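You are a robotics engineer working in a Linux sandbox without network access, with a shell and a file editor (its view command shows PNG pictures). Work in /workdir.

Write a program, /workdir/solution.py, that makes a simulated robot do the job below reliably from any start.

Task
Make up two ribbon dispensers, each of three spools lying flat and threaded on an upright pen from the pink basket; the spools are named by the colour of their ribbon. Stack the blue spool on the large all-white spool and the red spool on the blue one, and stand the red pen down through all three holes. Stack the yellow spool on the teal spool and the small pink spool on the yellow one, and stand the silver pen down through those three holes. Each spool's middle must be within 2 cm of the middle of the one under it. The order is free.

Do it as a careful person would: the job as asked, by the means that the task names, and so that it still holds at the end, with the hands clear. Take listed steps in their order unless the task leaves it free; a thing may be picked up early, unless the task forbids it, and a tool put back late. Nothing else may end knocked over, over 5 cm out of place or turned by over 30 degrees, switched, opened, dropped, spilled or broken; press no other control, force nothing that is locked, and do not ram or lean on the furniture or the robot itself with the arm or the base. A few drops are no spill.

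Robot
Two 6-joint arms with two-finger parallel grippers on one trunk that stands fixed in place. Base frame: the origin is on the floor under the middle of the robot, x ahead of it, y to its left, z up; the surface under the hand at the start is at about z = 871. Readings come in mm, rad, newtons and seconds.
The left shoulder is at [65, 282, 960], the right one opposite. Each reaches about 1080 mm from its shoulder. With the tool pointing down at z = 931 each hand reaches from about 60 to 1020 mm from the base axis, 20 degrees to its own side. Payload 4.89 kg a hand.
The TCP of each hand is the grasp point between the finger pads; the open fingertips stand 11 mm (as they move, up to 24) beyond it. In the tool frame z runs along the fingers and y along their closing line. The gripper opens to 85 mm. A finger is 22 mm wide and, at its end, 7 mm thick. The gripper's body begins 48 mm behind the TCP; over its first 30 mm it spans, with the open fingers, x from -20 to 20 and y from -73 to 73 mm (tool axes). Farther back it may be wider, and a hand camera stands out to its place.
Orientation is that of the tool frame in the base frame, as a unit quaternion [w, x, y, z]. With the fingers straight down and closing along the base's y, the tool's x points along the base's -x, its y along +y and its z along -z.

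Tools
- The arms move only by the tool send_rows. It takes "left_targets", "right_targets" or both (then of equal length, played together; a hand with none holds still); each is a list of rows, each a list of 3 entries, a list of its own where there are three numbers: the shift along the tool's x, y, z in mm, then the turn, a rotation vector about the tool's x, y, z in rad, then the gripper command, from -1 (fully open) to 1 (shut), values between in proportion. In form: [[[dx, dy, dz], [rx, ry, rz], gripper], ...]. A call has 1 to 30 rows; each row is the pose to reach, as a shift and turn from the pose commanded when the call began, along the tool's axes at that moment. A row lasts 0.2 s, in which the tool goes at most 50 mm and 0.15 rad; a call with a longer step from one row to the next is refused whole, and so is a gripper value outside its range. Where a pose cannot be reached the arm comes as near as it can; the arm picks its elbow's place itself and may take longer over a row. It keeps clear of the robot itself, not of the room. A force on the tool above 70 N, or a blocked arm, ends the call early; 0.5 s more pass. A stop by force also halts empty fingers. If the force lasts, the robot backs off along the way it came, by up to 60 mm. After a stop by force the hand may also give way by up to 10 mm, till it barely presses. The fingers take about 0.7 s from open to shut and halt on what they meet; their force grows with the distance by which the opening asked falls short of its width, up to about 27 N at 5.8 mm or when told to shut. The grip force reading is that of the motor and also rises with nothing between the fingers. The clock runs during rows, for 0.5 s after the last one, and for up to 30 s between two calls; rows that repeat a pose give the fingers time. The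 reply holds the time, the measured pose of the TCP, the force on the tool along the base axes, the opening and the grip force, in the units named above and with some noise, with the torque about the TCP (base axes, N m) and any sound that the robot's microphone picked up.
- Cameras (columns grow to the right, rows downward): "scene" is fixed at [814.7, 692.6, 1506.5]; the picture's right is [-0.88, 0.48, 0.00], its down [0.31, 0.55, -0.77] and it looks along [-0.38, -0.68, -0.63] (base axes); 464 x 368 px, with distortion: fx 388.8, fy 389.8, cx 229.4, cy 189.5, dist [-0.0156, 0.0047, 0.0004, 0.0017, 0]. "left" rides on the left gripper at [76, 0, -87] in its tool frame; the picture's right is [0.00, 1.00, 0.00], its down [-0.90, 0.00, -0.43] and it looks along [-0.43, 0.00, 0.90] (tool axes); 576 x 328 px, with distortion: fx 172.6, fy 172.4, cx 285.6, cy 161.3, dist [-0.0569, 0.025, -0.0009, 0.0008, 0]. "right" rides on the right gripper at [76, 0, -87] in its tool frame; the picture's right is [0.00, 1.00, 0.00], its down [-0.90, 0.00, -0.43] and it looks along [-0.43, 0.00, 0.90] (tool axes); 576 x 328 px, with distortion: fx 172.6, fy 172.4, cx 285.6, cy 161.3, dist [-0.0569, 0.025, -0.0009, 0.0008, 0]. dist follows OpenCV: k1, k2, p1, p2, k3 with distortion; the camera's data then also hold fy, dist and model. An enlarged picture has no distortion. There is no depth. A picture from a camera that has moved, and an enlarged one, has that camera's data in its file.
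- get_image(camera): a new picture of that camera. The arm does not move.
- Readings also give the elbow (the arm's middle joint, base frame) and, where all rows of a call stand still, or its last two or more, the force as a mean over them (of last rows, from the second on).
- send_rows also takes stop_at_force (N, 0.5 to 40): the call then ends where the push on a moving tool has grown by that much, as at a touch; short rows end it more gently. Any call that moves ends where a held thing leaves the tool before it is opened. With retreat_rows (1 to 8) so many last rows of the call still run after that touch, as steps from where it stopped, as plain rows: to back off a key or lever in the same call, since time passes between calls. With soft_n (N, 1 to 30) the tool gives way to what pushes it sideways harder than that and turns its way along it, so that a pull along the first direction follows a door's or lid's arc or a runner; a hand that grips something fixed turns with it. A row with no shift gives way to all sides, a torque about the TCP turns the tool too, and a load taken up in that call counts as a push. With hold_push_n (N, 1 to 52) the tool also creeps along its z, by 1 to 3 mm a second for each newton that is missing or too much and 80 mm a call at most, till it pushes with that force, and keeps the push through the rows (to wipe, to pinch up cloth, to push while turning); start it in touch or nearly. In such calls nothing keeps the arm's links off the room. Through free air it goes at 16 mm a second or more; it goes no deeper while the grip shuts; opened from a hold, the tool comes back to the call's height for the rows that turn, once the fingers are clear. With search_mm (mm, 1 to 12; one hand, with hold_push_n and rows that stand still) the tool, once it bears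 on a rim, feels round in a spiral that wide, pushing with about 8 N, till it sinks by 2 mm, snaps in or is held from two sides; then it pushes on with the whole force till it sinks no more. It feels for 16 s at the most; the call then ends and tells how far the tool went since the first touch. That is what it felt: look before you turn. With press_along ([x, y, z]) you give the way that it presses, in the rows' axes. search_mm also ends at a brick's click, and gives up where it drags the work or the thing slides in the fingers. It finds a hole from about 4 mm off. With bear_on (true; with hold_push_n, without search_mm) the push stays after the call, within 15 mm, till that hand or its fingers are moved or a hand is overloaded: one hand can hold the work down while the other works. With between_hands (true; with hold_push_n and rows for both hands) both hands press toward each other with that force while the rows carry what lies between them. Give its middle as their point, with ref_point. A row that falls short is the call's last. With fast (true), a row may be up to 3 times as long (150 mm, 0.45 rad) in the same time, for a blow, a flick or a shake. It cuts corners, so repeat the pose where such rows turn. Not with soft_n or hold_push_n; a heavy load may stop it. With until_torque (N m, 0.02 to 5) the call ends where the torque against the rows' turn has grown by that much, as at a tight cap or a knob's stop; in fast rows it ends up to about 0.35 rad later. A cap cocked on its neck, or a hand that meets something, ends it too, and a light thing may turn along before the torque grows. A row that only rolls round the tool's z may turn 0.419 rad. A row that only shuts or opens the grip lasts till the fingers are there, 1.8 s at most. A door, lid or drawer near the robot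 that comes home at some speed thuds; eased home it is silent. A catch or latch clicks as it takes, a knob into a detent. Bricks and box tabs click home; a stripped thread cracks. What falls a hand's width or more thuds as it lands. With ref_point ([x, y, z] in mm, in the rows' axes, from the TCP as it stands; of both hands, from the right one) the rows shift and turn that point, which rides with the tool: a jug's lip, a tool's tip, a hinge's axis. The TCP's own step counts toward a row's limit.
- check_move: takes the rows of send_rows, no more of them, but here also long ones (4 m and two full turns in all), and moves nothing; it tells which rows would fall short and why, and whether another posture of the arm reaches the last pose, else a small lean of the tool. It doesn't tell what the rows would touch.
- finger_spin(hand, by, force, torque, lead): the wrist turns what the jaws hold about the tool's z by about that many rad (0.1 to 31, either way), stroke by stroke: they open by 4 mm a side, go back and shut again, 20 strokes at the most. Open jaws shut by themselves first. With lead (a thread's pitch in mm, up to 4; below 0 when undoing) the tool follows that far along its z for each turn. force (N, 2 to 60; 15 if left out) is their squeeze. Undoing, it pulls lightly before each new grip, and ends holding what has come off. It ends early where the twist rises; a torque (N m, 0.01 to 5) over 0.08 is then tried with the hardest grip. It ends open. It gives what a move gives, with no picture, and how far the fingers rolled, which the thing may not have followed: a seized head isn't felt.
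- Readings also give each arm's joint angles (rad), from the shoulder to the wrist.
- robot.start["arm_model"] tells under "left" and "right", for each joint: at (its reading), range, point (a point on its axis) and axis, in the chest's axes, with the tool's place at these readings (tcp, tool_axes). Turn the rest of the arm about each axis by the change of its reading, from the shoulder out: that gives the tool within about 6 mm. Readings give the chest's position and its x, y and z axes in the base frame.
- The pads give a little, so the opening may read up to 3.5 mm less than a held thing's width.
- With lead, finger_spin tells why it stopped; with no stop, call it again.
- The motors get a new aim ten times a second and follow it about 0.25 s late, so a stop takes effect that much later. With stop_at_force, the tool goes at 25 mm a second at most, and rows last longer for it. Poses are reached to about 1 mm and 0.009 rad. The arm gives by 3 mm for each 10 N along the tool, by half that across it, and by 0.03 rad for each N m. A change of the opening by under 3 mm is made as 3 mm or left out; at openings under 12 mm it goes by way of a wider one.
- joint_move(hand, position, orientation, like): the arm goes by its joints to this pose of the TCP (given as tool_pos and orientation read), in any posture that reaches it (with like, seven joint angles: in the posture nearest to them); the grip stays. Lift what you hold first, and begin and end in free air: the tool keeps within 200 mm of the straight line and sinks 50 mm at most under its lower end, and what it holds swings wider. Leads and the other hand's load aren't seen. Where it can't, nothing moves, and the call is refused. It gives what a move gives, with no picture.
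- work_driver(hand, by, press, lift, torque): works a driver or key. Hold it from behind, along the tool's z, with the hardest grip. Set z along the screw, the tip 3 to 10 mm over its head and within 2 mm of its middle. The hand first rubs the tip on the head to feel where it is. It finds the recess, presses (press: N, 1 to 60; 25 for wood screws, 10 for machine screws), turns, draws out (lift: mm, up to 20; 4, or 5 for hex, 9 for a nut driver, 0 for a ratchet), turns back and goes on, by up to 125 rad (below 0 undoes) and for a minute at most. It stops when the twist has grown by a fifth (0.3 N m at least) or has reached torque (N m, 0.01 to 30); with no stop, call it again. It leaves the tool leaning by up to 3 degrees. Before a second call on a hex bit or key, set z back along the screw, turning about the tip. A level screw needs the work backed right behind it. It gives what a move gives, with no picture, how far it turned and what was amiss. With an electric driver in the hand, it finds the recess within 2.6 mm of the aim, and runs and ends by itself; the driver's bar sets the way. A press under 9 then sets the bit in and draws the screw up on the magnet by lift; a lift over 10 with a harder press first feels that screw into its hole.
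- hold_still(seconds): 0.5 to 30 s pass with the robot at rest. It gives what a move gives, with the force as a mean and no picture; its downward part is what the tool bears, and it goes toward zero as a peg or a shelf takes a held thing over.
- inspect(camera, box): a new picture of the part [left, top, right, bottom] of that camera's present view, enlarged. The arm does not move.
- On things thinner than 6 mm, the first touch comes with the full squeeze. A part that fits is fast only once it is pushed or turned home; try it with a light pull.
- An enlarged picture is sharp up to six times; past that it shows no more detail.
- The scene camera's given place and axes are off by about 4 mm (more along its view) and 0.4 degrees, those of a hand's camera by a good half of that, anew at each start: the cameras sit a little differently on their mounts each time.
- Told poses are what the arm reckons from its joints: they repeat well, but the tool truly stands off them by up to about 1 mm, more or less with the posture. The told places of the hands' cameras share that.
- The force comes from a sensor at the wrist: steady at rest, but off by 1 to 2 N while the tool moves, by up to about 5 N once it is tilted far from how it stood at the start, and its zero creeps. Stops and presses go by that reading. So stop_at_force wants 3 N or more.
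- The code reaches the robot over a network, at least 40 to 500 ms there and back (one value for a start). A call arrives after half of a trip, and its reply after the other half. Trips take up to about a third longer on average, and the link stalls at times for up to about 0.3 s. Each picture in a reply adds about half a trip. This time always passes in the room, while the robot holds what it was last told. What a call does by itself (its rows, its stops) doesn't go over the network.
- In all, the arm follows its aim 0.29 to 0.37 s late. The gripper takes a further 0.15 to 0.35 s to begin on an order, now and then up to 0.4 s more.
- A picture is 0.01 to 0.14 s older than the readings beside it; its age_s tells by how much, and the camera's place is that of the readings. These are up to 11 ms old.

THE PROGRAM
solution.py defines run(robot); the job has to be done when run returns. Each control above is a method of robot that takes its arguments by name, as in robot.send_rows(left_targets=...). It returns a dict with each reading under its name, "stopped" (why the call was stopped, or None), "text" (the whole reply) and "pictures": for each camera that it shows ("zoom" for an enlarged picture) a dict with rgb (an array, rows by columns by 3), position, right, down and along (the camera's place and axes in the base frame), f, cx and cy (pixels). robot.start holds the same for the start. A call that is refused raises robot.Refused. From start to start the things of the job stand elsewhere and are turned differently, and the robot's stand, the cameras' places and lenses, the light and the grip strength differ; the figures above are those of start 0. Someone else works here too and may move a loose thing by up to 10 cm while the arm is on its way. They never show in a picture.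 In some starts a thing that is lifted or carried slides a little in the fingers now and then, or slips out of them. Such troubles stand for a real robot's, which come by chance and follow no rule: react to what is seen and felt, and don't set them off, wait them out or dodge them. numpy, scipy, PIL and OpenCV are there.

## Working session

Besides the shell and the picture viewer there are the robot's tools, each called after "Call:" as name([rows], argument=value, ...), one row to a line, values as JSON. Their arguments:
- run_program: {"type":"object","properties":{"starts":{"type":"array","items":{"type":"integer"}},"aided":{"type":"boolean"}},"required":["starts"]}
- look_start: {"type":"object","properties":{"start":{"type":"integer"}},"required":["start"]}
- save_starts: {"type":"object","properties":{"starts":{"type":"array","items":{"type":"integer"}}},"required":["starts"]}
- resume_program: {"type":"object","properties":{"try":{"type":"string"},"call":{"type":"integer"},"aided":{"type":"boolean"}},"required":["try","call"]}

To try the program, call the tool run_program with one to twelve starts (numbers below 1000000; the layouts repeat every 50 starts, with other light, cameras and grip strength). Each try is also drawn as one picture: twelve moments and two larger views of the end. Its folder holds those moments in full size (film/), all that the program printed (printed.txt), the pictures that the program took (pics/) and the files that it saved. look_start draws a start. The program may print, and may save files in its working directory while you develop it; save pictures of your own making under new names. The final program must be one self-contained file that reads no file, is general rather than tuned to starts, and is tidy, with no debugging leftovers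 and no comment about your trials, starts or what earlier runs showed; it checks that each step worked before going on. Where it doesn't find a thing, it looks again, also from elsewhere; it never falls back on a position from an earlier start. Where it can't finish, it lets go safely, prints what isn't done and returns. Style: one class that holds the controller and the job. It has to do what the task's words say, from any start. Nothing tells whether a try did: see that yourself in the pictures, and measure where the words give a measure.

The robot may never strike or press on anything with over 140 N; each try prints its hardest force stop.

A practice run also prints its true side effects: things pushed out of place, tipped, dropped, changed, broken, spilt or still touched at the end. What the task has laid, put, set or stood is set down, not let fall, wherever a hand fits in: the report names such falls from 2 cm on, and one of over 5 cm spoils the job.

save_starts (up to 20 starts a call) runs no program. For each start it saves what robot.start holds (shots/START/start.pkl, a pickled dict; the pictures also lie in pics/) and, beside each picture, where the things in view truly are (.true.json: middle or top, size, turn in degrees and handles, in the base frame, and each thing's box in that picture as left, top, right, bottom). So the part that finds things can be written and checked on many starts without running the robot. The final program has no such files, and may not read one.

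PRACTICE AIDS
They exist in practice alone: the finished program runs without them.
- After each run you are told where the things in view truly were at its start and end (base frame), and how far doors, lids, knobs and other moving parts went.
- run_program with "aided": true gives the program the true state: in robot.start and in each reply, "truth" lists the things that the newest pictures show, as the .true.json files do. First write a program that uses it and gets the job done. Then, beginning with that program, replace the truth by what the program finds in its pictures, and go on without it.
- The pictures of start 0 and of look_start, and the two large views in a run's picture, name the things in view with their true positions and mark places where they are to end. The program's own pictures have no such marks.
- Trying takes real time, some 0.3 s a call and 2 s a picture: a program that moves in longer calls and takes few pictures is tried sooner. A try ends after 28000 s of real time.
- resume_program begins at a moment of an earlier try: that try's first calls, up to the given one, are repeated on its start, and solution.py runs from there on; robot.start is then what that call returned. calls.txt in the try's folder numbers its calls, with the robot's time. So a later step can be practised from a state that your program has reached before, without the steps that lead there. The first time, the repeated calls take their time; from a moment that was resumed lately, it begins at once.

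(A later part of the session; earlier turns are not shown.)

View /workdir/tmp/v.png

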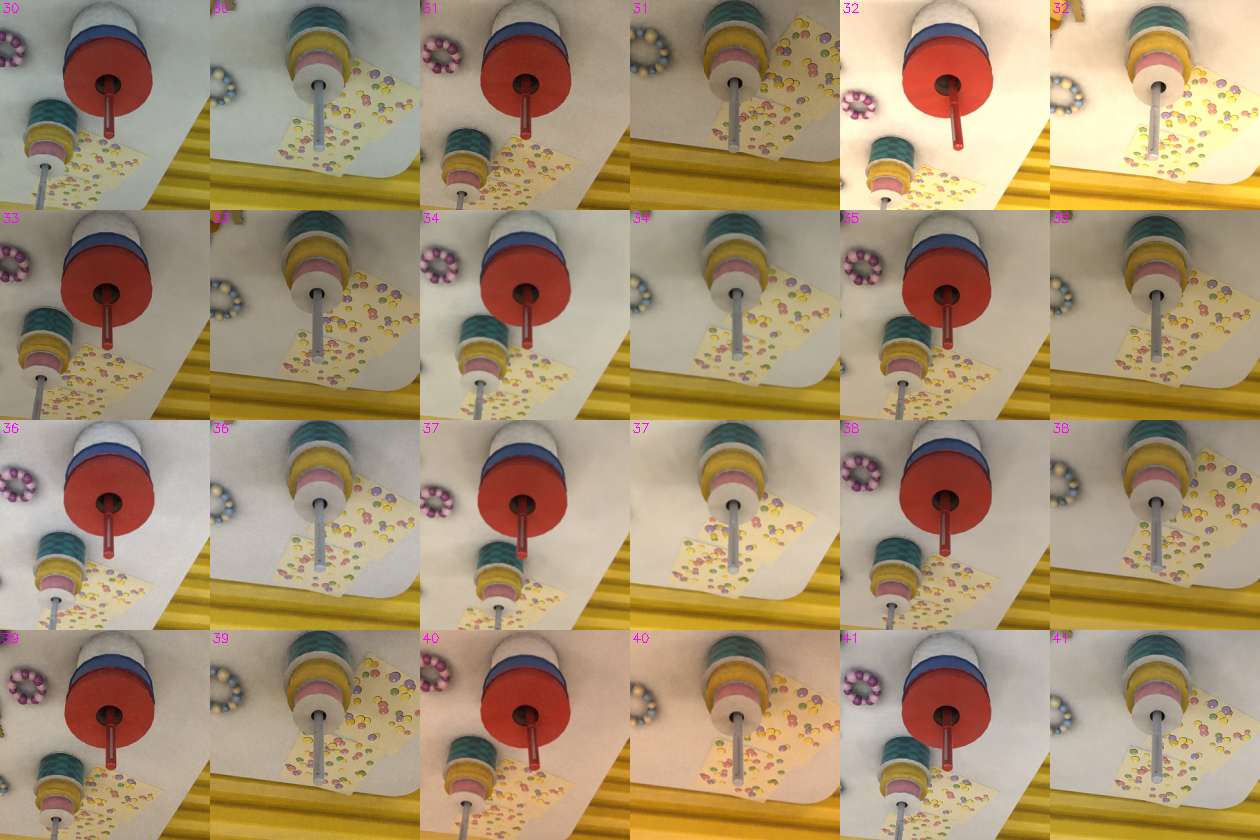

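View /workdir/tmp/v32.png

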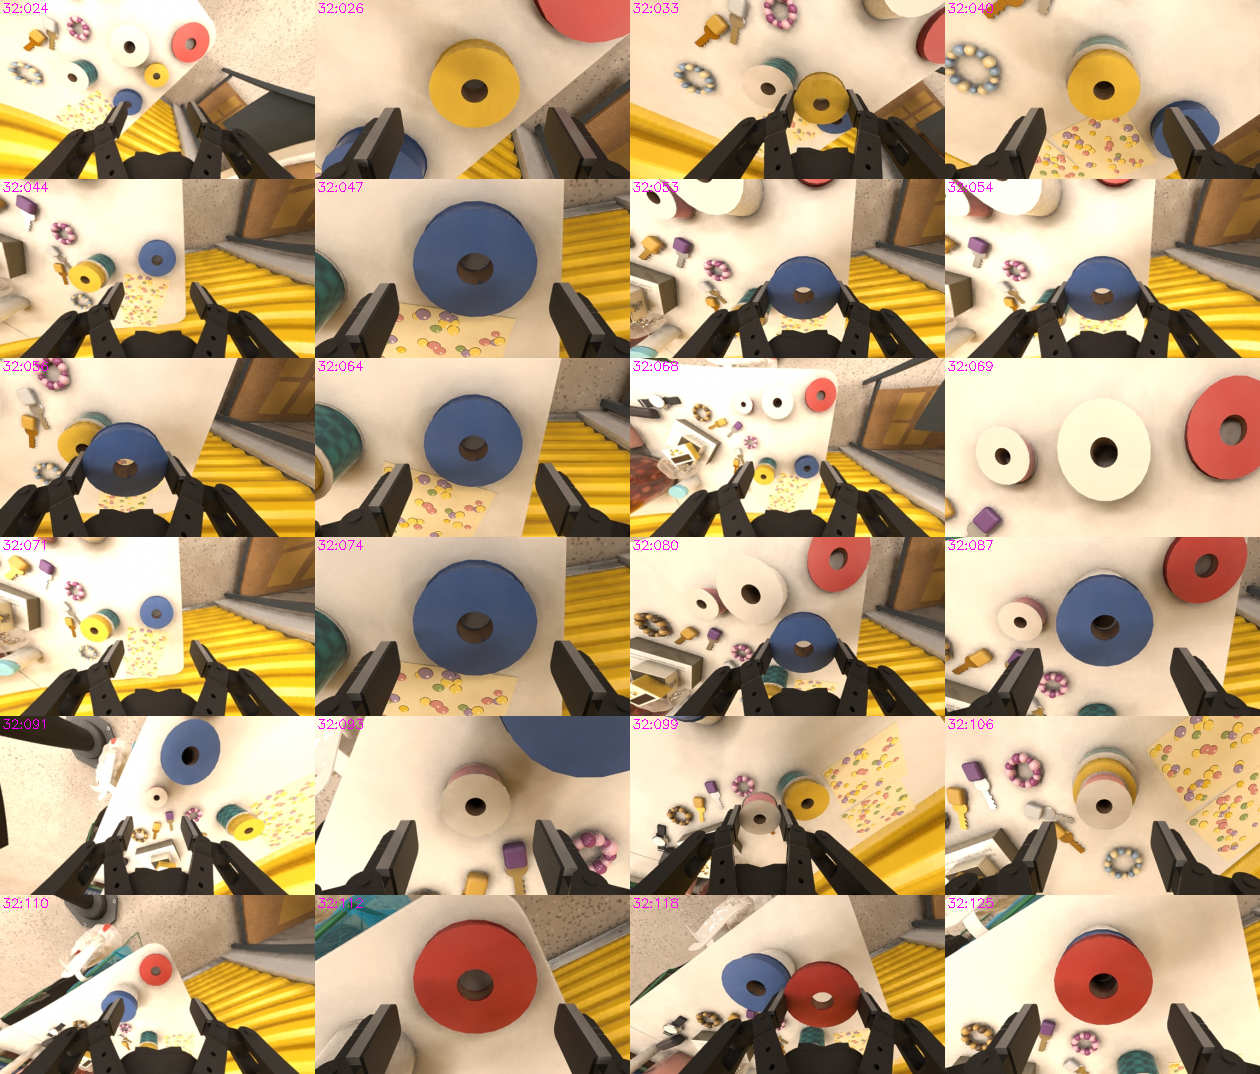

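View /workdir/tmp/v37.png

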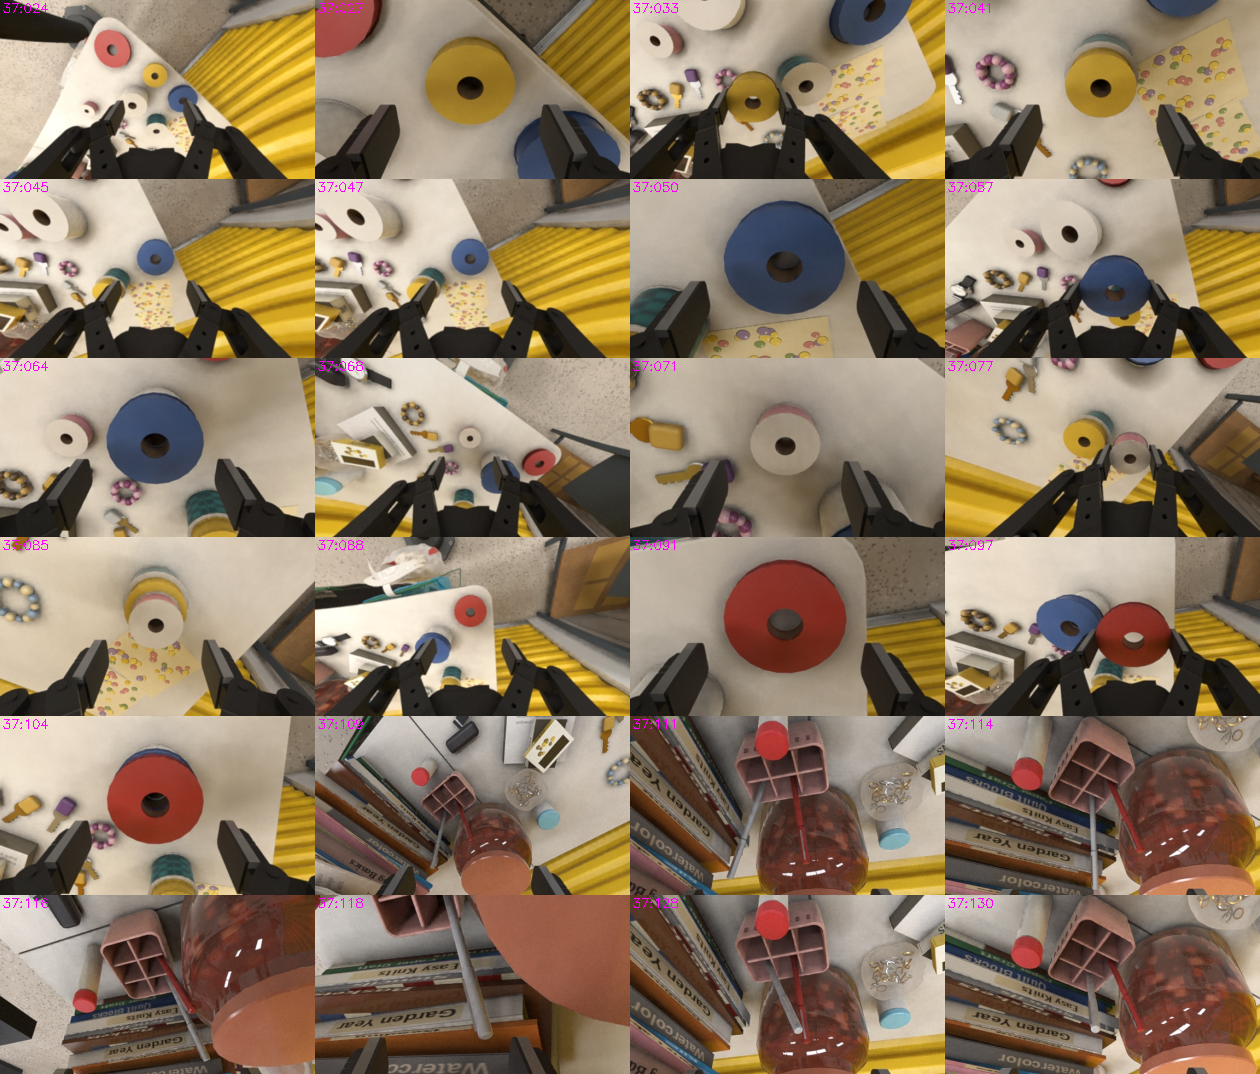

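View /workdir/tmp/v38.png

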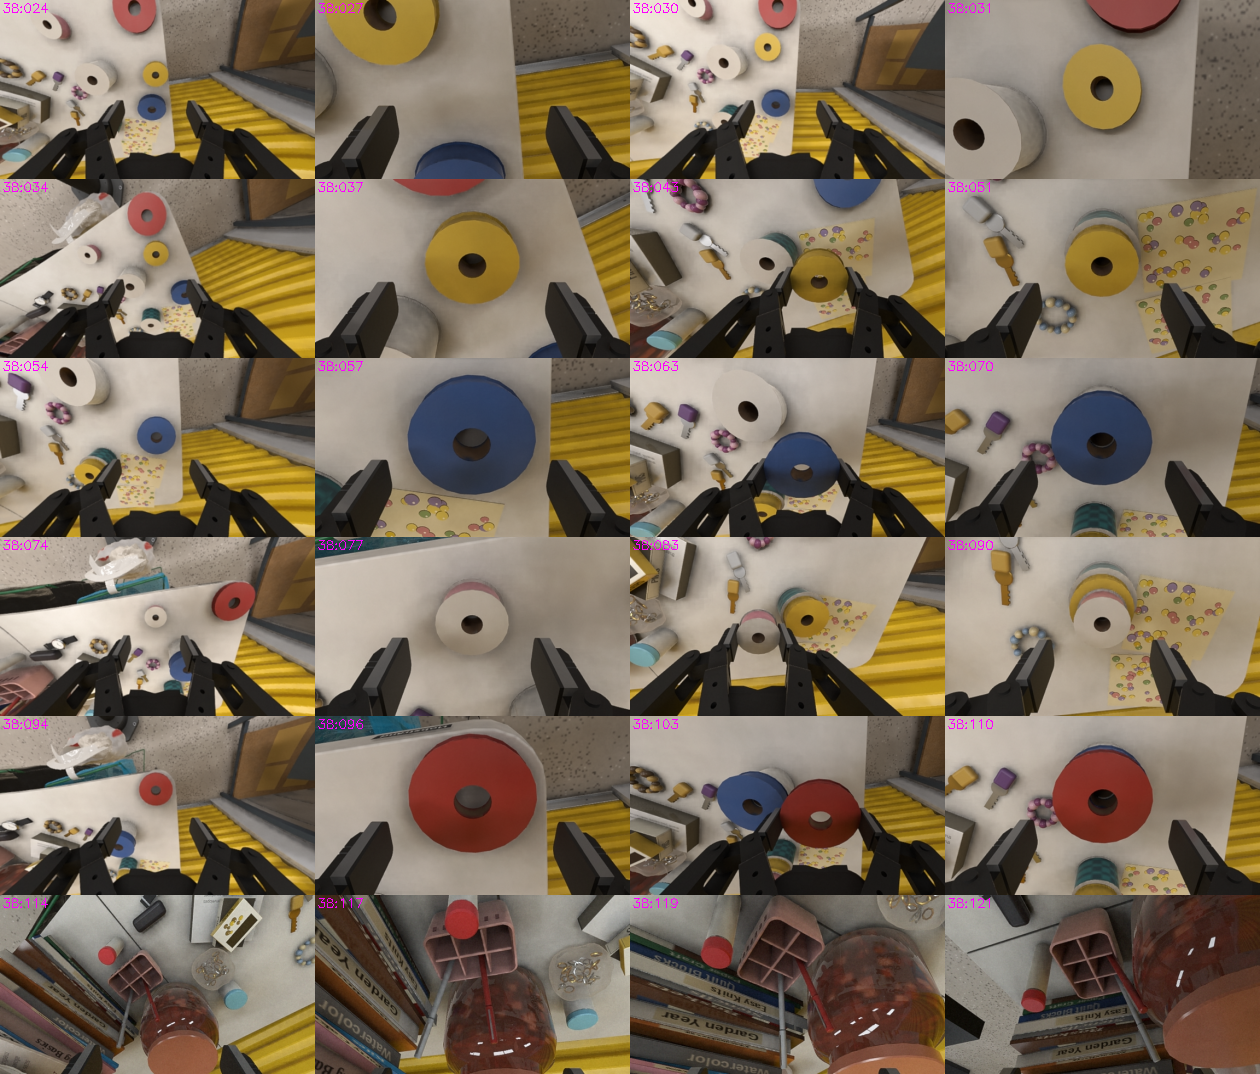

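Call:
run_program(starts=[42,43,44,45,46,47,48,49])

```text
start 42: the program ran to its end; ended at 406 s after 174 calls; force stops 0; side effects: none; picture: runs/021_start42/film.png
truly, at the start (base frame, mm): ribbon spool middle [810.0, 290.0, 881.0], turned -90.0 degrees; ribbon spool middle [702.0, 215.0, 896.0], turned -180.0 degrees; ribbon spool middle [570.0, 280.0, 878.0], turned -90.0 degrees; ribbon spool middle [658.0, 318.0, 881.0], turned 9.0 degrees; ribbon spool middle [805.0, 178.0, 893.0], turned 98.0 degrees; ribbon spool middle [571.0, 57.0, 883.0], turned 157.0 degrees; pen middle [731.0, -346.0, 952.0], turned -98.0 degrees; pen middle [732.0, -282.0, 947.0], turned -91.0 degrees; glue stick cap middle [622.0, -280.0, 967.0], turned -90.0 degrees; key middle [679.0, 52.0, 876.0], turned -50.0 degrees; wired bead ring middle [719.0, 101.0, 877.0], turned -70.0 degrees; key middle [661.0, 2.0, 876.0], turned -70.0 degrees; wired bead ring middle [626.0, -35.0, 877.0], turned -90.0 degrees; glue stick middle [622.0, -280.0, 915.0], turned -90.0 degrees; wristwatch middle [598.0, -139.0, 877.0], turned -82.0 degrees; key middle [773.0, 58.0, 876.0], turned 10.0 degrees
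truly, at the end (base frame, mm): ribbon spool middle [702.0, 215.0, 931.0], turned -91.0 degrees; ribbon spool middle [702.0, 215.0, 896.0], turned 180.0 degrees; ribbon spool middle [702.0, 216.0, 948.0], turned -89.0 degrees; ribbon spool middle [804.0, 179.0, 926.0], turned 9.0 degrees; ribbon spool middle [805.0, 178.0, 893.0], turned 97.0 degrees; ribbon spool middle [805.0, 178.0, 948.0], turned 158.0 degrees; pen middle [805.0, 178.0, 956.0], turned -71.0 degrees; pen middle [702.0, 217.0, 946.0], turned -84.0 degrees; glue stick cap middle [622.0, -280.0, 967.0], turned -90.0 degrees; bag of foam balls middle [650.0, -513.0, 1162.0], turned -90.0 degrees; pattern packet middle [660.0, -492.0, 1111.0], turned -76.0 degrees; magazine middle [641.0, -517.0, 1105.0], turned -88.0 degrees; magazine middle [641.0, -519.0, 1099.0], turned -94.0 degrees; magazine middle [641.0, -527.0, 1091.0], turned -94.0 degrees; book middle [637.0, -527.0, 1069.0], turned -90.0 degrees; magazine middle [646.0, -507.0, 1048.0], turned -94.0 degrees

start 43: the program ran to its end; ended at 382 s after 174 calls; force stops 0; side effects: none; picture: runs/021_start43/film.png
truly, at the start (base frame, mm): ribbon spool middle [750.0, 317.0, 881.0], turned -177.0 degrees; ribbon spool middle [667.0, 203.0, 896.0], turned 83.0 degrees; ribbon spool middle [520.0, 280.0, 878.0], turned -90.0 degrees; ribbon spool middle [617.0, 332.0, 881.0], turned -77.0 degrees; ribbon spool middle [777.0, 152.0, 893.0], turned -128.0 degrees; ribbon spool middle [507.0, 66.0, 883.0], turned 27.0 degrees; pen middle [681.0, -346.0, 952.0], turned -98.0 degrees; pen middle [682.0, -282.0, 947.0], turned -91.0 degrees; glue stick cap middle [572.0, -280.0, 967.0], turned -90.0 degrees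; glue stick middle [572.0, -280.0, 915.0], turned -90.0 degrees; pattern packet middle [610.0, -492.0, 1111.0], turned -76.0 degrees; bag of foam balls middle [600.0, -513.0, 1162.0], turned -90.0 degrees; lipstick case middle [578.0, -193.0, 882.0], turned -96.0 degrees; magazine middle [591.0, -517.0, 1105.0], turned -88.0 degrees; magazine middle [591.0, -519.0, 1099.0], turned -94.0 degrees; pink pen basket middle [645.0, -290.0, 900.0], turned -92.0 degrees
truly, at the end (base frame, mm): ribbon spool middle [667.0, 203.0, 931.0], turned -177.0 degrees; ribbon spool middle [667.0, 203.0, 896.0], turned 83.0 degrees; ribbon spool middle [667.0, 204.0, 948.0], turned -89.0 degrees; ribbon spool middle [777.0, 153.0, 926.0], turned -78.0 degrees; ribbon spool middle [777.0, 152.0, 893.0], turned -128.0 degrees; ribbon spool middle [777.0, 152.0, 948.0], turned 27.0 degrees; pen middle [777.0, 153.0, 956.0], turned -69.0 degrees; pen middle [659.0, 202.0, 946.0], turned -80.0 degrees; bag of foam balls middle [600.0, -513.0, 1162.0], turned -90.0 degrees; glue stick cap middle [572.0, -280.0, 967.0], turned -90.0 degrees; pattern packet middle [610.0, -492.0, 1111.0], turned -76.0 degrees; magazine middle [591.0, -517.0, 1105.0], turned -88.0 degrees; magazine middle [591.0, -519.0, 1099.0], turned -94.0 degrees; magazine middle [591.0, -527.0, 1091.0], turned -94.0 degrees; book middle [587.0, -527.0, 1069.0], turned -90.0 degrees; magazine middle [595.0, -507.0, 1048.0], turned -94.0 degrees

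start 44: the program ran to its end; ended at 383 s after 182 calls; force stops 0; side effects: none; picture: runs/021_start44/film.png
truly, at the start (base frame, mm): ribbon spool middle [747.0, 209.0, 881.0], turned -167.0 degrees; ribbon spool middle [630.0, 140.0, 896.0], turned -90.0 degrees; ribbon spool middle [505.0, 167.0, 878.0], turned -179.0 degrees; ribbon spool middle [624.0, 253.0, 881.0], turned -171.0 degrees; ribbon spool middle [770.0, 88.0, 893.0], turned 7.0 degrees; ribbon spool middle [498.0, 9.0, 883.0], turned -51.0 degrees; pen middle [681.0, -396.0, 952.0], turned -98.0 degrees; pen middle [682.0, -332.0, 947.0], turned -91.0 degrees; glue stick cap middle [572.0, -330.0, 967.0], turned -90.0 degrees; button jar lid middle [788.0, -335.0, 1050.0], turned -90.0 degrees; glue stick middle [572.0, -330.0, 915.0], turned -90.0 degrees; pink pen basket middle [645.0, -340.0, 900.0], turned -92.0 degrees; lipstick case middle [578.0, -243.0, 882.0], turned -96.0 degrees; pattern packet middle [610.0, -542.0, 1111.0], turned -76.0 degrees; clasp box middle [686.0, -130.0, 928.0], turned -75.0 degrees; bag of foam balls middle [600.0, -563.0, 1162.0], turned -90.0 degrees
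truly, at the end (base frame, mm): ribbon spool middle [630.0, 141.0, 931.0], turned -168.0 degrees; ribbon spool middle [630.0, 140.0, 896.0], turned -90.0 degrees; ribbon spool middle [631.0, 141.0, 948.0], turned -179.0 degrees; ribbon spool middle [770.0, 88.0, 926.0], turned -170.0 degrees; ribbon spool middle [770.0, 88.0, 893.0], turned 7.0 degrees; ribbon spool middle [770.0, 87.0, 948.0], turned -50.0 degrees; pen middle [770.0, 88.0, 956.0], turned -78.0 degrees; pen middle [630.0, 141.0, 946.0], turned -84.0 degrees; glue stick cap middle [572.0, -330.0, 967.0], turned -90.0 degrees; bag of foam balls middle [600.0, -563.0, 1162.0], turned -90.0 degrees; pattern packet middle [610.0, -542.0, 1111.0], turned -76.0 degrees; glue stick middle [572.0, -330.0, 915.0], turned -90.0 degrees; magazine middle [591.0, -567.0, 1105.0], turned -88.0 degrees; magazine middle [591.0, -569.0, 1099.0], turned -94.0 degrees; magazine middle [591.0, -577.0, 1091.0], turned -94.0 degrees; magazine middle [595.0, -557.0, 1048.0], turned -94.0 degrees

start 45: the program ran to its end; ended at 378 s after 174 calls; force stops 0; side effects: none; picture: runs/021_start45/film.png
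truly, at the start (base frame, mm): ribbon spool middle [767.0, 311.0, 881.0], turned -85.0 degrees; ribbon spool middle [630.0, 190.0, 896.0], turned -90.0 degrees; ribbon spool middle [507.0, 259.0, 878.0], turned 69.0 degrees; ribbon spool middle [653.0, 278.0, 881.0], turned 171.0 degrees; ribbon spool middle [770.0, 160.0, 893.0], turned -90.0 degrees; ribbon spool middle [532.0, 132.0, 883.0], turned -103.0 degrees; pen middle [681.0, -346.0, 952.0], turned -98.0 degrees; pen middle [682.0, -282.0, 947.0], turned -91.0 degrees; glue stick cap middle [572.0, -280.0, 967.0], turned -90.0 degrees; pattern packet middle [610.0, -492.0, 1111.0], turned -76.0 degrees; bag of foam balls middle [600.0, -513.0, 1162.0], turned -90.0 degrees; glue stick middle [572.0, -280.0, 915.0], turned -90.0 degrees; magazine middle [591.0, -517.0, 1105.0], turned -88.0 degrees; button jar lid middle [788.0, -285.0, 1050.0], turned -90.0 degrees; magazine middle [591.0, -519.0, 1099.0], turned -94.0 degrees; magazine middle [591.0, -527.0, 1091.0], turned -94.0 degrees
truly, at the end (base frame, mm): ribbon spool middle [631.0, 191.0, 931.0], turned -83.0 degrees; ribbon spool middle [630.0, 190.0, 896.0], turned -90.0 degrees; ribbon spool middle [631.0, 192.0, 948.0], turned 68.0 degrees; ribbon spool middle [769.0, 160.0, 926.0], turned 171.0 degrees; ribbon spool middle [770.0, 160.0, 893.0], turned -90.0 degrees; ribbon spool middle [769.0, 159.0, 948.0], turned -103.0 degrees; pen middle [768.0, 159.0, 956.0], turned -69.0 degrees; pen middle [623.0, 190.0, 946.0], turned -68.0 degrees; bag of foam balls middle [600.0, -513.0, 1162.0], turned -90.0 degrees; glue stick cap middle [572.0, -280.0, 967.0], turned -90.0 degrees; pattern packet middle [610.0, -492.0, 1111.0], turned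 -76.0 degrees; magazine middle [591.0, -517.0, 1105.0], turned -88.0 degrees; magazine middle [591.0, -519.0, 1099.0], turned -94.0 degrees; magazine middle [591.0, -527.0, 1091.0], turned -94.0 degrees; book middle [587.0, -527.0, 1069.0], turned -90.0 degrees; magazine middle [595.0, -507.0, 1048.0], turned -94.0 degrees

start 46: the program ran to its end; ended at 363 s after 193 calls; force stops 0; side effects: none; picture: runs/021_start46/film.png
truly, at the start (base frame, mm): ribbon spool middle [794.0, 221.0, 881.0], turned -87.0 degrees; ribbon spool middle [640.0, 144.0, 896.0], turned -165.0 degrees; ribbon spool middle [593.0, 278.0, 878.0], turned 176.0 degrees; ribbon spool middle [690.0, 250.0, 881.0], turned -90.0 degrees; ribbon spool middle [820.0, 110.0, 893.0], turned -90.0 degrees; ribbon spool middle [541.0, 122.0, 883.0], turned -173.0 degrees; pen middle [731.0, -396.0, 952.0], turned -98.0 degrees; pen middle [732.0, -332.0, 947.0], turned -91.0 degrees; glue stick cap middle [622.0, -330.0, 967.0], turned -90.0 degrees; glue stick middle [622.0, -330.0, 915.0], turned -90.0 degrees; key middle [679.0, 2.0, 876.0], turned -50.0 degrees; pattern packet middle [660.0, -542.0, 1111.0], turned -76.0 degrees; wired bead ring middle [719.0, 51.0, 877.0], turned -70.0 degrees; bag of foam balls middle [650.0, -563.0, 1162.0], turned -90.0 degrees; lipstick case middle [628.0, -243.0, 882.0], turned -96.0 degrees; key middle [661.0, -48.0, 876.0], turned -70.0 degrees
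truly, at the end (base frame, mm): ribbon spool middle [640.0, 143.0, 931.0], turned -99.0 degrees; ribbon spool middle [640.0, 144.0, 896.0], turned -165.0 degrees; ribbon spool middle [641.0, 142.0, 948.0], turned 175.0 degrees; ribbon spool middle [821.0, 110.0, 926.0], turned -90.0 degrees; ribbon spool middle [820.0, 110.0, 893.0], turned -90.0 degrees; ribbon spool middle [822.0, 110.0, 948.0], turned -173.0 degrees; pen middle [822.0, 110.0, 956.0], turned -82.0 degrees; pen middle [640.0, 144.0, 946.0], turned -103.0 degrees; glue stick cap middle [622.0, -330.0, 967.0], turned -90.0 degrees; bag of foam balls middle [650.0, -563.0, 1162.0], turned -90.0 degrees; pattern packet middle [660.0, -542.0, 1111.0], turned -76.0 degrees; glue stick middle [622.0, -330.0, 915.0], turned -90.0 degrees; magazine middle [641.0, -567.0, 1105.0], turned -88.0 degrees; magazine middle [641.0, -569.0, 1099.0], turned -94.0 degrees; magazine middle [641.0, -577.0, 1091.0], turned -94.0 degrees; magazine middle [645.0, -557.0, 1048.0], turned -94.0 degrees

start 47: the program ran to its end; ended at 365 s after 173 calls; force stops 0; side effects: none; picture: runs/021_start47/film.png
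truly, at the start (base frame, mm): ribbon spool middle [793.0, 293.0, 881.0], turned -50.0 degrees; ribbon spool middle [671.0, 207.0, 896.0], turned -17.0 degrees; ribbon spool middle [570.0, 280.0, 878.0], turned -90.0 degrees; ribbon spool middle [671.0, 310.0, 881.0], turned -132.0 degrees; ribbon spool middle [820.0, 160.0, 893.0], turned -90.0 degrees; ribbon spool middle [538.0, 97.0, 883.0], turned -135.0 degrees; pen middle [731.0, -346.0, 952.0], turned -98.0 degrees; pen middle [732.0, -282.0, 947.0], turned -91.0 degrees; glue stick cap middle [622.0, -280.0, 967.0], turned -90.0 degrees; glue stick middle [622.0, -280.0, 915.0], turned -90.0 degrees; lipstick case middle [628.0, -193.0, 882.0], turned -96.0 degrees; wristwatch middle [598.0, -139.0, 877.0], turned -82.0 degrees; pink pen basket middle [695.0, -290.0, 900.0], turned -92.0 degrees; pattern packet middle [660.0, -492.0, 1111.0], turned -76.0 degrees; bag of foam balls middle [650.0, -513.0, 1162.0], turned -90.0 degrees; magazine middle [641.0, -517.0, 1105.0], turned -88.0 degrees
truly, at the end (base frame, mm): ribbon spool middle [672.0, 207.0, 931.0], turned -49.0 degrees; ribbon spool middle [671.0, 207.0, 896.0], turned -17.0 degrees; ribbon spool middle [671.0, 208.0, 948.0], turned -89.0 degrees; ribbon spool middle [819.0, 160.0, 926.0], turned -131.0 degrees; ribbon spool middle [820.0, 160.0, 893.0], turned -90.0 degrees; ribbon spool middle [820.0, 159.0, 948.0], turned -134.0 degrees; pen middle [819.0, 158.0, 956.0], turned -79.0 degrees; pen middle [670.0, 208.0, 946.0], turned -81.0 degrees; glue stick cap middle [622.0, -280.0, 967.0], turned -90.0 degrees; bag of foam balls middle [650.0, -513.0, 1162.0], turned -90.0 degrees; pattern packet middle [660.0, -492.0, 1111.0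], turned -76.0 degrees; magazine middle [641.0, -517.0, 1105.0], turned -88.0 degrees; magazine middle [641.0, -519.0, 1099.0], turned -94.0 degrees; magazine middle [641.0, -527.0, 1091.0], turned -94.0 degrees; book middle [637.0, -527.0, 1069.0], turned -90.0 degrees; magazine middle [645.0, -507.0, 1048.0], turned -94.0 degrees

start 48: the program ran to its end; ended at 421 s after 174 calls; force stops 0; side effects: none; picture: runs/021_start48/film.png
truly, at the start (base frame, mm): ribbon spool middle [810.0, 240.0, 881.0], turned -90.0 degrees; ribbon spool middle [680.0, 140.0, 896.0], turned -90.0 degrees; ribbon spool middle [573.0, 191.0, 878.0], turned 21.0 degrees; ribbon spool middle [713.0, 239.0, 881.0], turned -51.0 degrees; ribbon spool middle [820.0, 110.0, 893.0], turned -90.0 degrees; ribbon spool middle [557.0, 38.0, 883.0], turned 154.0 degrees; pen middle [731.0, -396.0, 952.0], turned -98.0 degrees; pen middle [732.0, -332.0, 947.0], turned -91.0 degrees; glue stick cap middle [622.0, -330.0, 967.0], turned -90.0 degrees; wristwatch middle [598.0, -189.0, 877.0], turned -82.0 degrees; glue stick middle [622.0, -330.0, 915.0], turned -90.0 degrees; lipstick case middle [628.0, -243.0, 882.0], turned -96.0 degrees; wired bead ring middle [626.0, -85.0, 877.0], turned -90.0 degrees; clasp box middle [736.0, -130.0, 928.0], turned -75.0 degrees; pin box middle [734.0, -128.0, 908.0], turned -40.0 degrees; wired bead ring middle [719.0, 51.0, 877.0], turned -70.0 degrees
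truly, at the end (base frame, mm): ribbon spool middle [681.0, 141.0, 931.0], turned -91.0 degrees; ribbon spool middle [680.0, 140.0, 896.0], turned -90.0 degrees; ribbon spool middle [681.0, 142.0, 948.0], turned 22.0 degrees; ribbon spool middle [819.0, 110.0, 926.0], turned -51.0 degrees; ribbon spool middle [820.0, 110.0, 893.0], turned -90.0 degrees; ribbon spool middle [819.0, 109.0, 948.0], turned 154.0 degrees; pen middle [818.0, 109.0, 956.0], turned -64.0 degrees; pen middle [681.0, 141.0, 946.0], turned -83.0 degrees; glue stick cap middle [622.0, -330.0, 967.0], turned -90.0 degrees; bag of foam balls middle [650.0, -563.0, 1162.0], turned -90.0 degrees; pattern packet middle [660.0, -542.0, 1111.0], turned -76.0 degrees; glue stick middle [622.0, -330.0, 915.0], turned -90.0 degrees; magazine middle [641.0, -567.0, 1105.0], turned -88.0 degrees; magazine middle [641.0, -569.0, 1099.0], turned -94.0 degrees; magazine middle [641.0, -577.0, 1091.0], turned -94.0 degrees; magazine middle [645.0, -557.0, 1048.0], turned -94.0 degrees

start 49: the program ran to its end; ended at 358 s after 174 calls; force stops 0; side effects: none; picture: runs/021_start49/film.png
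truly, at the start (base frame, mm): ribbon spool middle [810.0, 290.0, 881.0], turned -90.0 degrees; ribbon spool middle [680.0, 190.0, 896.0], turned -90.0 degrees; ribbon spool middle [579.0, 298.0, 878.0], turned -155.0 degrees; ribbon spool middle [706.0, 323.0, 881.0], turned 135.0 degrees; ribbon spool middle [820.0, 160.0, 893.0], turned -90.0 degrees; ribbon spool middle [594.0, 107.0, 883.0], turned 59.0 degrees; pen middle [731.0, -346.0, 952.0], turned -98.0 degrees; pen middle [732.0, -282.0, 947.0], turned -91.0 degrees; glue stick cap middle [622.0, -280.0, 967.0], turned -90.0 degrees; key middle [679.0, 52.0, 876.0], turned -50.0 degrees; wired bead ring middle [719.0, 101.0, 877.0], turned -70.0 degrees; key middle [661.0, 2.0, 876.0], turned -70.0 degrees; glue stick middle [622.0, -280.0, 915.0], turned -90.0 degrees; wristwatch middle [598.0, -139.0, 877.0], turned -82.0 degrees; lipstick case middle [628.0, -193.0, 882.0], turned -96.0 degrees; wired bead ring middle [626.0, -35.0, 877.0], turned -90.0 degrees
truly, at the end (base frame, mm): ribbon spool middle [680.0, 190.0, 931.0], turned -91.0 degrees; ribbon spool middle [680.0, 190.0, 896.0], turned -90.0 degrees; ribbon spool middle [681.0, 190.0, 948.0], turned -154.0 degrees; ribbon spool middle [819.0, 159.0, 926.0], turned 134.0 degrees; ribbon spool middle [820.0, 160.0, 893.0], turned -90.0 degrees; ribbon spool middle [821.0, 159.0, 948.0], turned 60.0 degrees; pen middle [821.0, 160.0, 956.0], turned -80.0 degrees; pen middle [681.0, 189.0, 946.0], turned -81.0 degrees; glue stick cap middle [622.0, -280.0, 967.0], turned -90.0 degrees; bag of foam balls middle [650.0, -513.0, 1162.0], turned -90.0 degrees; pattern packet middle [660.0, -492.0, 1111.0], turned -76.0 degrees; magazine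 middle [641.0, -517.0, 1105.0], turned -88.0 degrees; magazine middle [641.0, -519.0, 1099.0], turned -94.0 degrees; magazine middle [641.0, -527.0, 1091.0], turned -94.0 degrees; book middle [637.0, -527.0, 1069.0], turned -90.0 degrees; magazine middle [645.0, -507.0, 1048.0], turned -94.0 degrees
```

```bash
cd /workdir && cmp solution.py dev/main_v5.py && echo same && cat tmp/fin.py && dev/py tmp/fin.py 021 44 46; ls runs | tail -12; for s in 44 46; do echo == $s; cat runs/021_start$s/printed.txt | tail -20; ls runs/021_start$s; done
```

```text
same
import sys,glob; sys.path.insert(0,'/workdir/dev')
from data import mont
import cv2,numpy as np
def load(f,w=315):
    m=cv2.imread(f)[...,::-1]; return cv2.resize(m,(w,int(w*0.57)),interpolation=cv2.INTER_AREA)
def crop(f):
    m=cv2.imread(f)[...,::-1]; h,w=m.shape[:2]; return cv2.resize(m[:,w//2-h//2:w//2+h//2],(210,210),interpolation=cv2.INTER_AREA)
ims=[];lab=[]
for r in sorted(glob.glob('/workdir/runs/%s_*'%sys.argv[1])):
    F=sorted(glob.glob(r+'/pics/*.png'))
    for f in (F[-3],F[-1]): ims.append(crop(f)); lab.append(r.split('start')[1])
mont(ims,'/workdir/tmp/v.png',6,1,lab)
for s in sys.argv[2:]:
    F=[f for f in sorted(glob.glob('/workdir/runs/%s_start%s/pics/*.png'%(sys.argv[1],s))) if int(f.split('/')[-1][:3])>20][:24]
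    mont([load(f) for f in F],'/workdir/tmp/v%s.png'%s,4,1,[s+':'+f.split('/')[-1][:3] for f in F])
020_start38
020_start39
020_start40
020_start41
021_start42
021_start43
021_start44
021_start45
021_start46
021_start47
021_start48
021_start49
== 44
calls.txt
film
film.png
pics
printed.txt
solution.py
== 46
calls.txt
film
film.png
pics
printed.txt
solution.py
```

View /workdir/tmp/v.png

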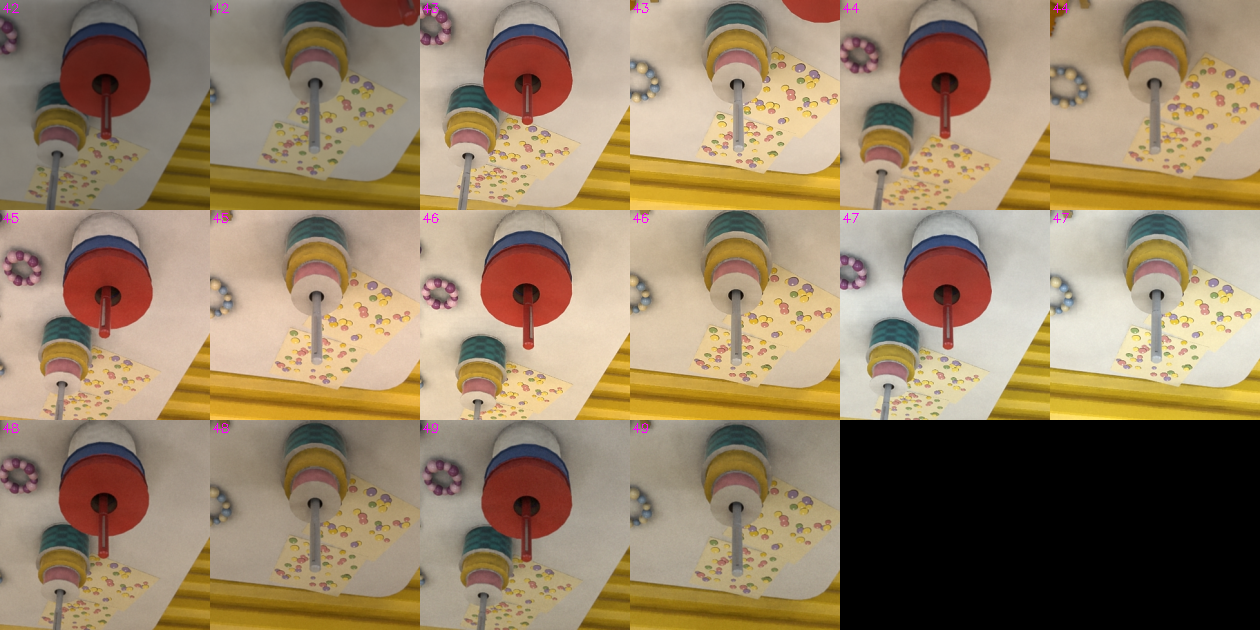

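View /workdir/tmp/v44.png

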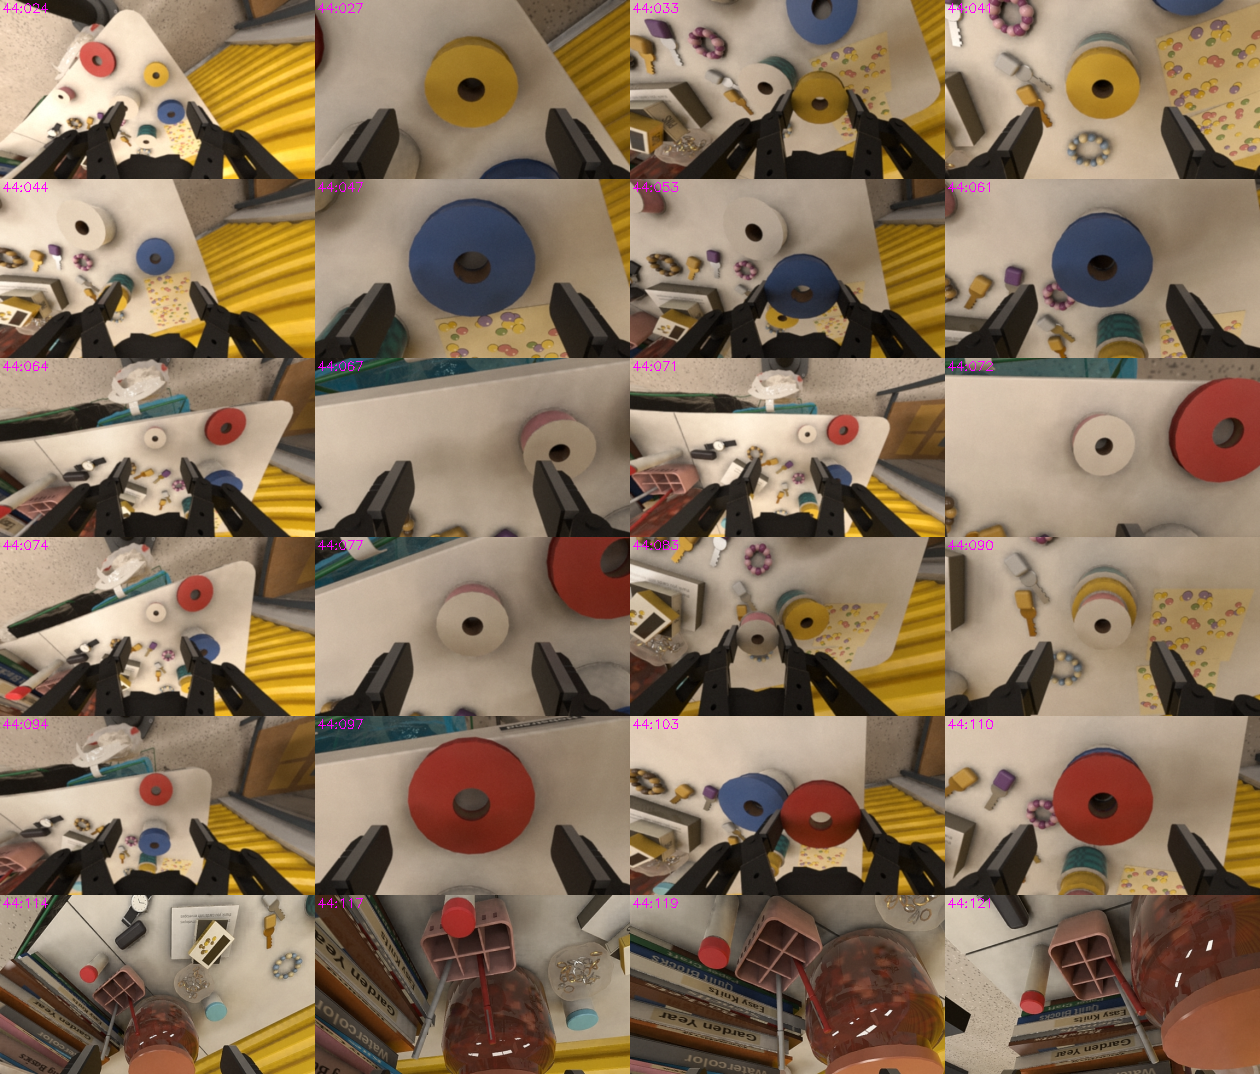

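View /workdir/tmp/v46.png

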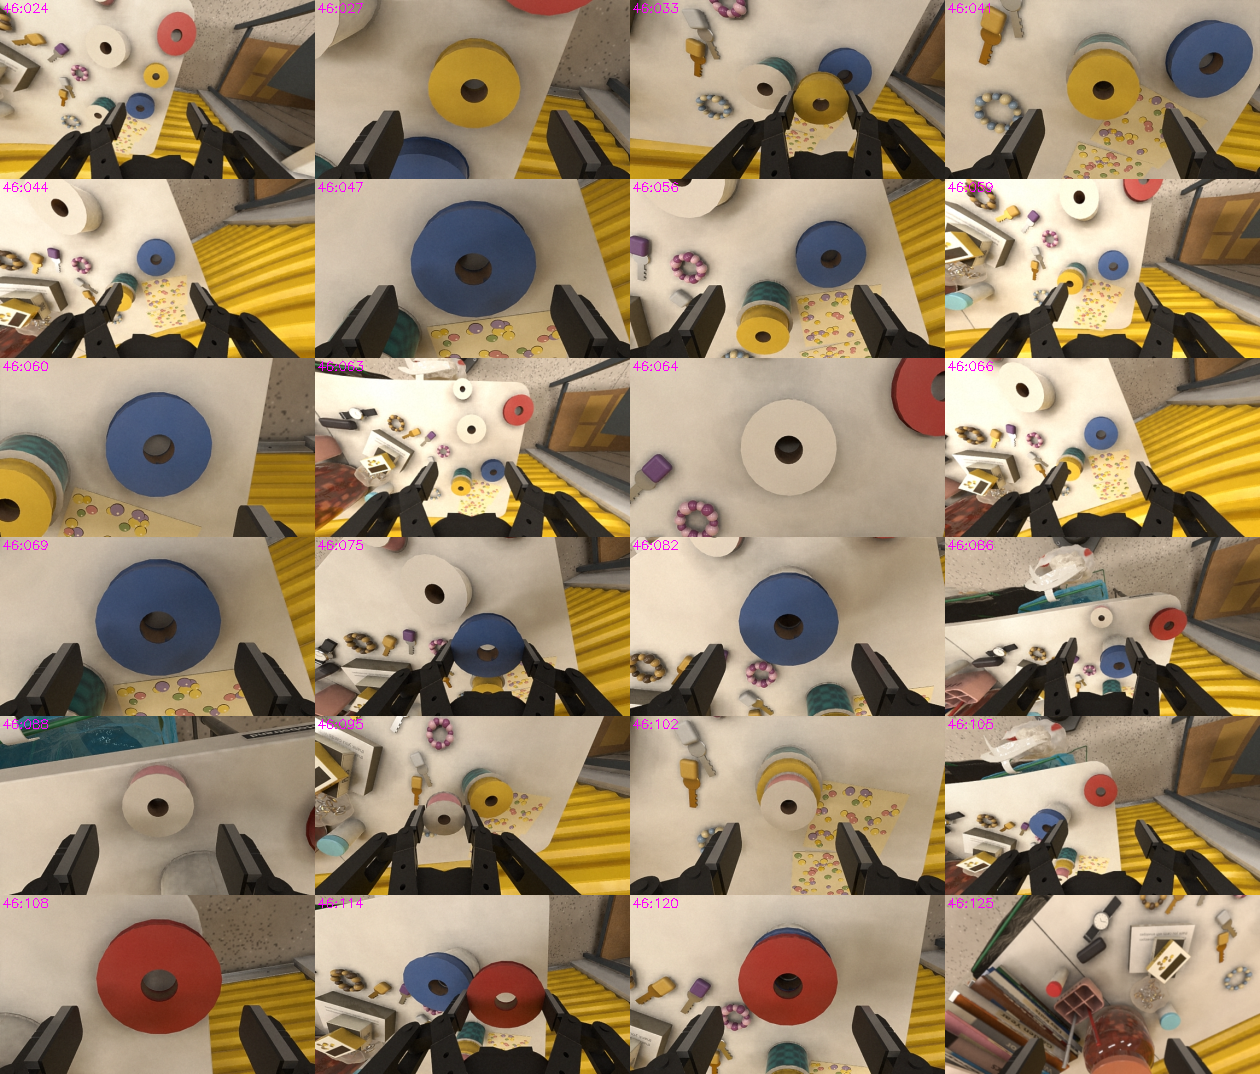

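```bash
cd /workdir && sed -n 44,78p runs/021_start46/calls.txt | cut -c1-420; ls runs/021_start46/pics | sed -n 1,30p | tr '\n' ' '; echo; for r in runs/020_* runs/021_*; do echo $r $(wc -l < $r/calls.txt) $(wc -c < $r/printed.txt) $(cmp -s $r/solution.py solution.py && echo same); done
```

```text
44 82.0 s inspect
45 83.5 s send_rows
46 85.4 s send_rows
47 85.5 s get_image
48 85.8 s inspect
49 87.9 s send_rows
50 87.9 s get_image
51 88.2 s inspect
52 90.8 s send_rows
53 90.8 s get_image
54 95.8 s send_rows
55 95.9 s inspect
56 97.5 s send_rows
57 100.2 s send_rows
58 102.4 s send_rows
59 104.9 s send_rows
60 104.9 s inspect
61 107.2 s send_rows
62 108.2 s send_rows
63 109.4 s send_rows
64 110.7 s send_rows
65 112.8 s send_rows
66 112.9 s inspect
67 115.0 s send_rows
68 116.7 s send_rows
69 116.8 s get_image
70 120.2 s send_rows
71 120.3 s inspect
72 122.0 s send_rows
73 123.6 s send_rows
74 125.8 s send_rows
75 130.1 s send_rows
76 130.1 s inspect
77 132.3 s send_rows
78 133.4 s send_rows
000_left.json 000_left.png 000_right.json 000_right.png 000_scene.json 000_scene.png 003_left.json 003_left.png 006_zoom.json 006_zoom.png 008_zoom.json 008_zoom.png 011_zoom.json 011_zoom.png 015_zoom.json 015_zoom.png 017_zoom.json 017_zoom.png 020_zoom.json 020_zoom.png 024_left.json 024_left.png 027_zoom.json 027_zoom.png 033_zoom.json 033_zoom.png 041_zoom.json 041_zoom.png 044_left.json 044_left.png 
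runs/020_start30 174 0 same
runs/020_start31 174 0 same
runs/020_start32 196 0 same
runs/020_start33 174 0 same
runs/020_start34 173 0 same
runs/020_start35 174 0 same
runs/020_start36 174 0 same
runs/020_start37 180 0 same
runs/020_start38 182 0 same
runs/020_start39 174 0 same
runs/020_start40 175 0 same
runs/020_start41 174 0 same
runs/021_start42 174 0 same
runs/021_start43 174 0 same
runs/021_start44 182 0 same
runs/021_start45 174 0 same
runs/021_start46 193 0 same
runs/021_start47 173 0 same
runs/021_start48 174 0 same
runs/021_start49 174 0 same
```

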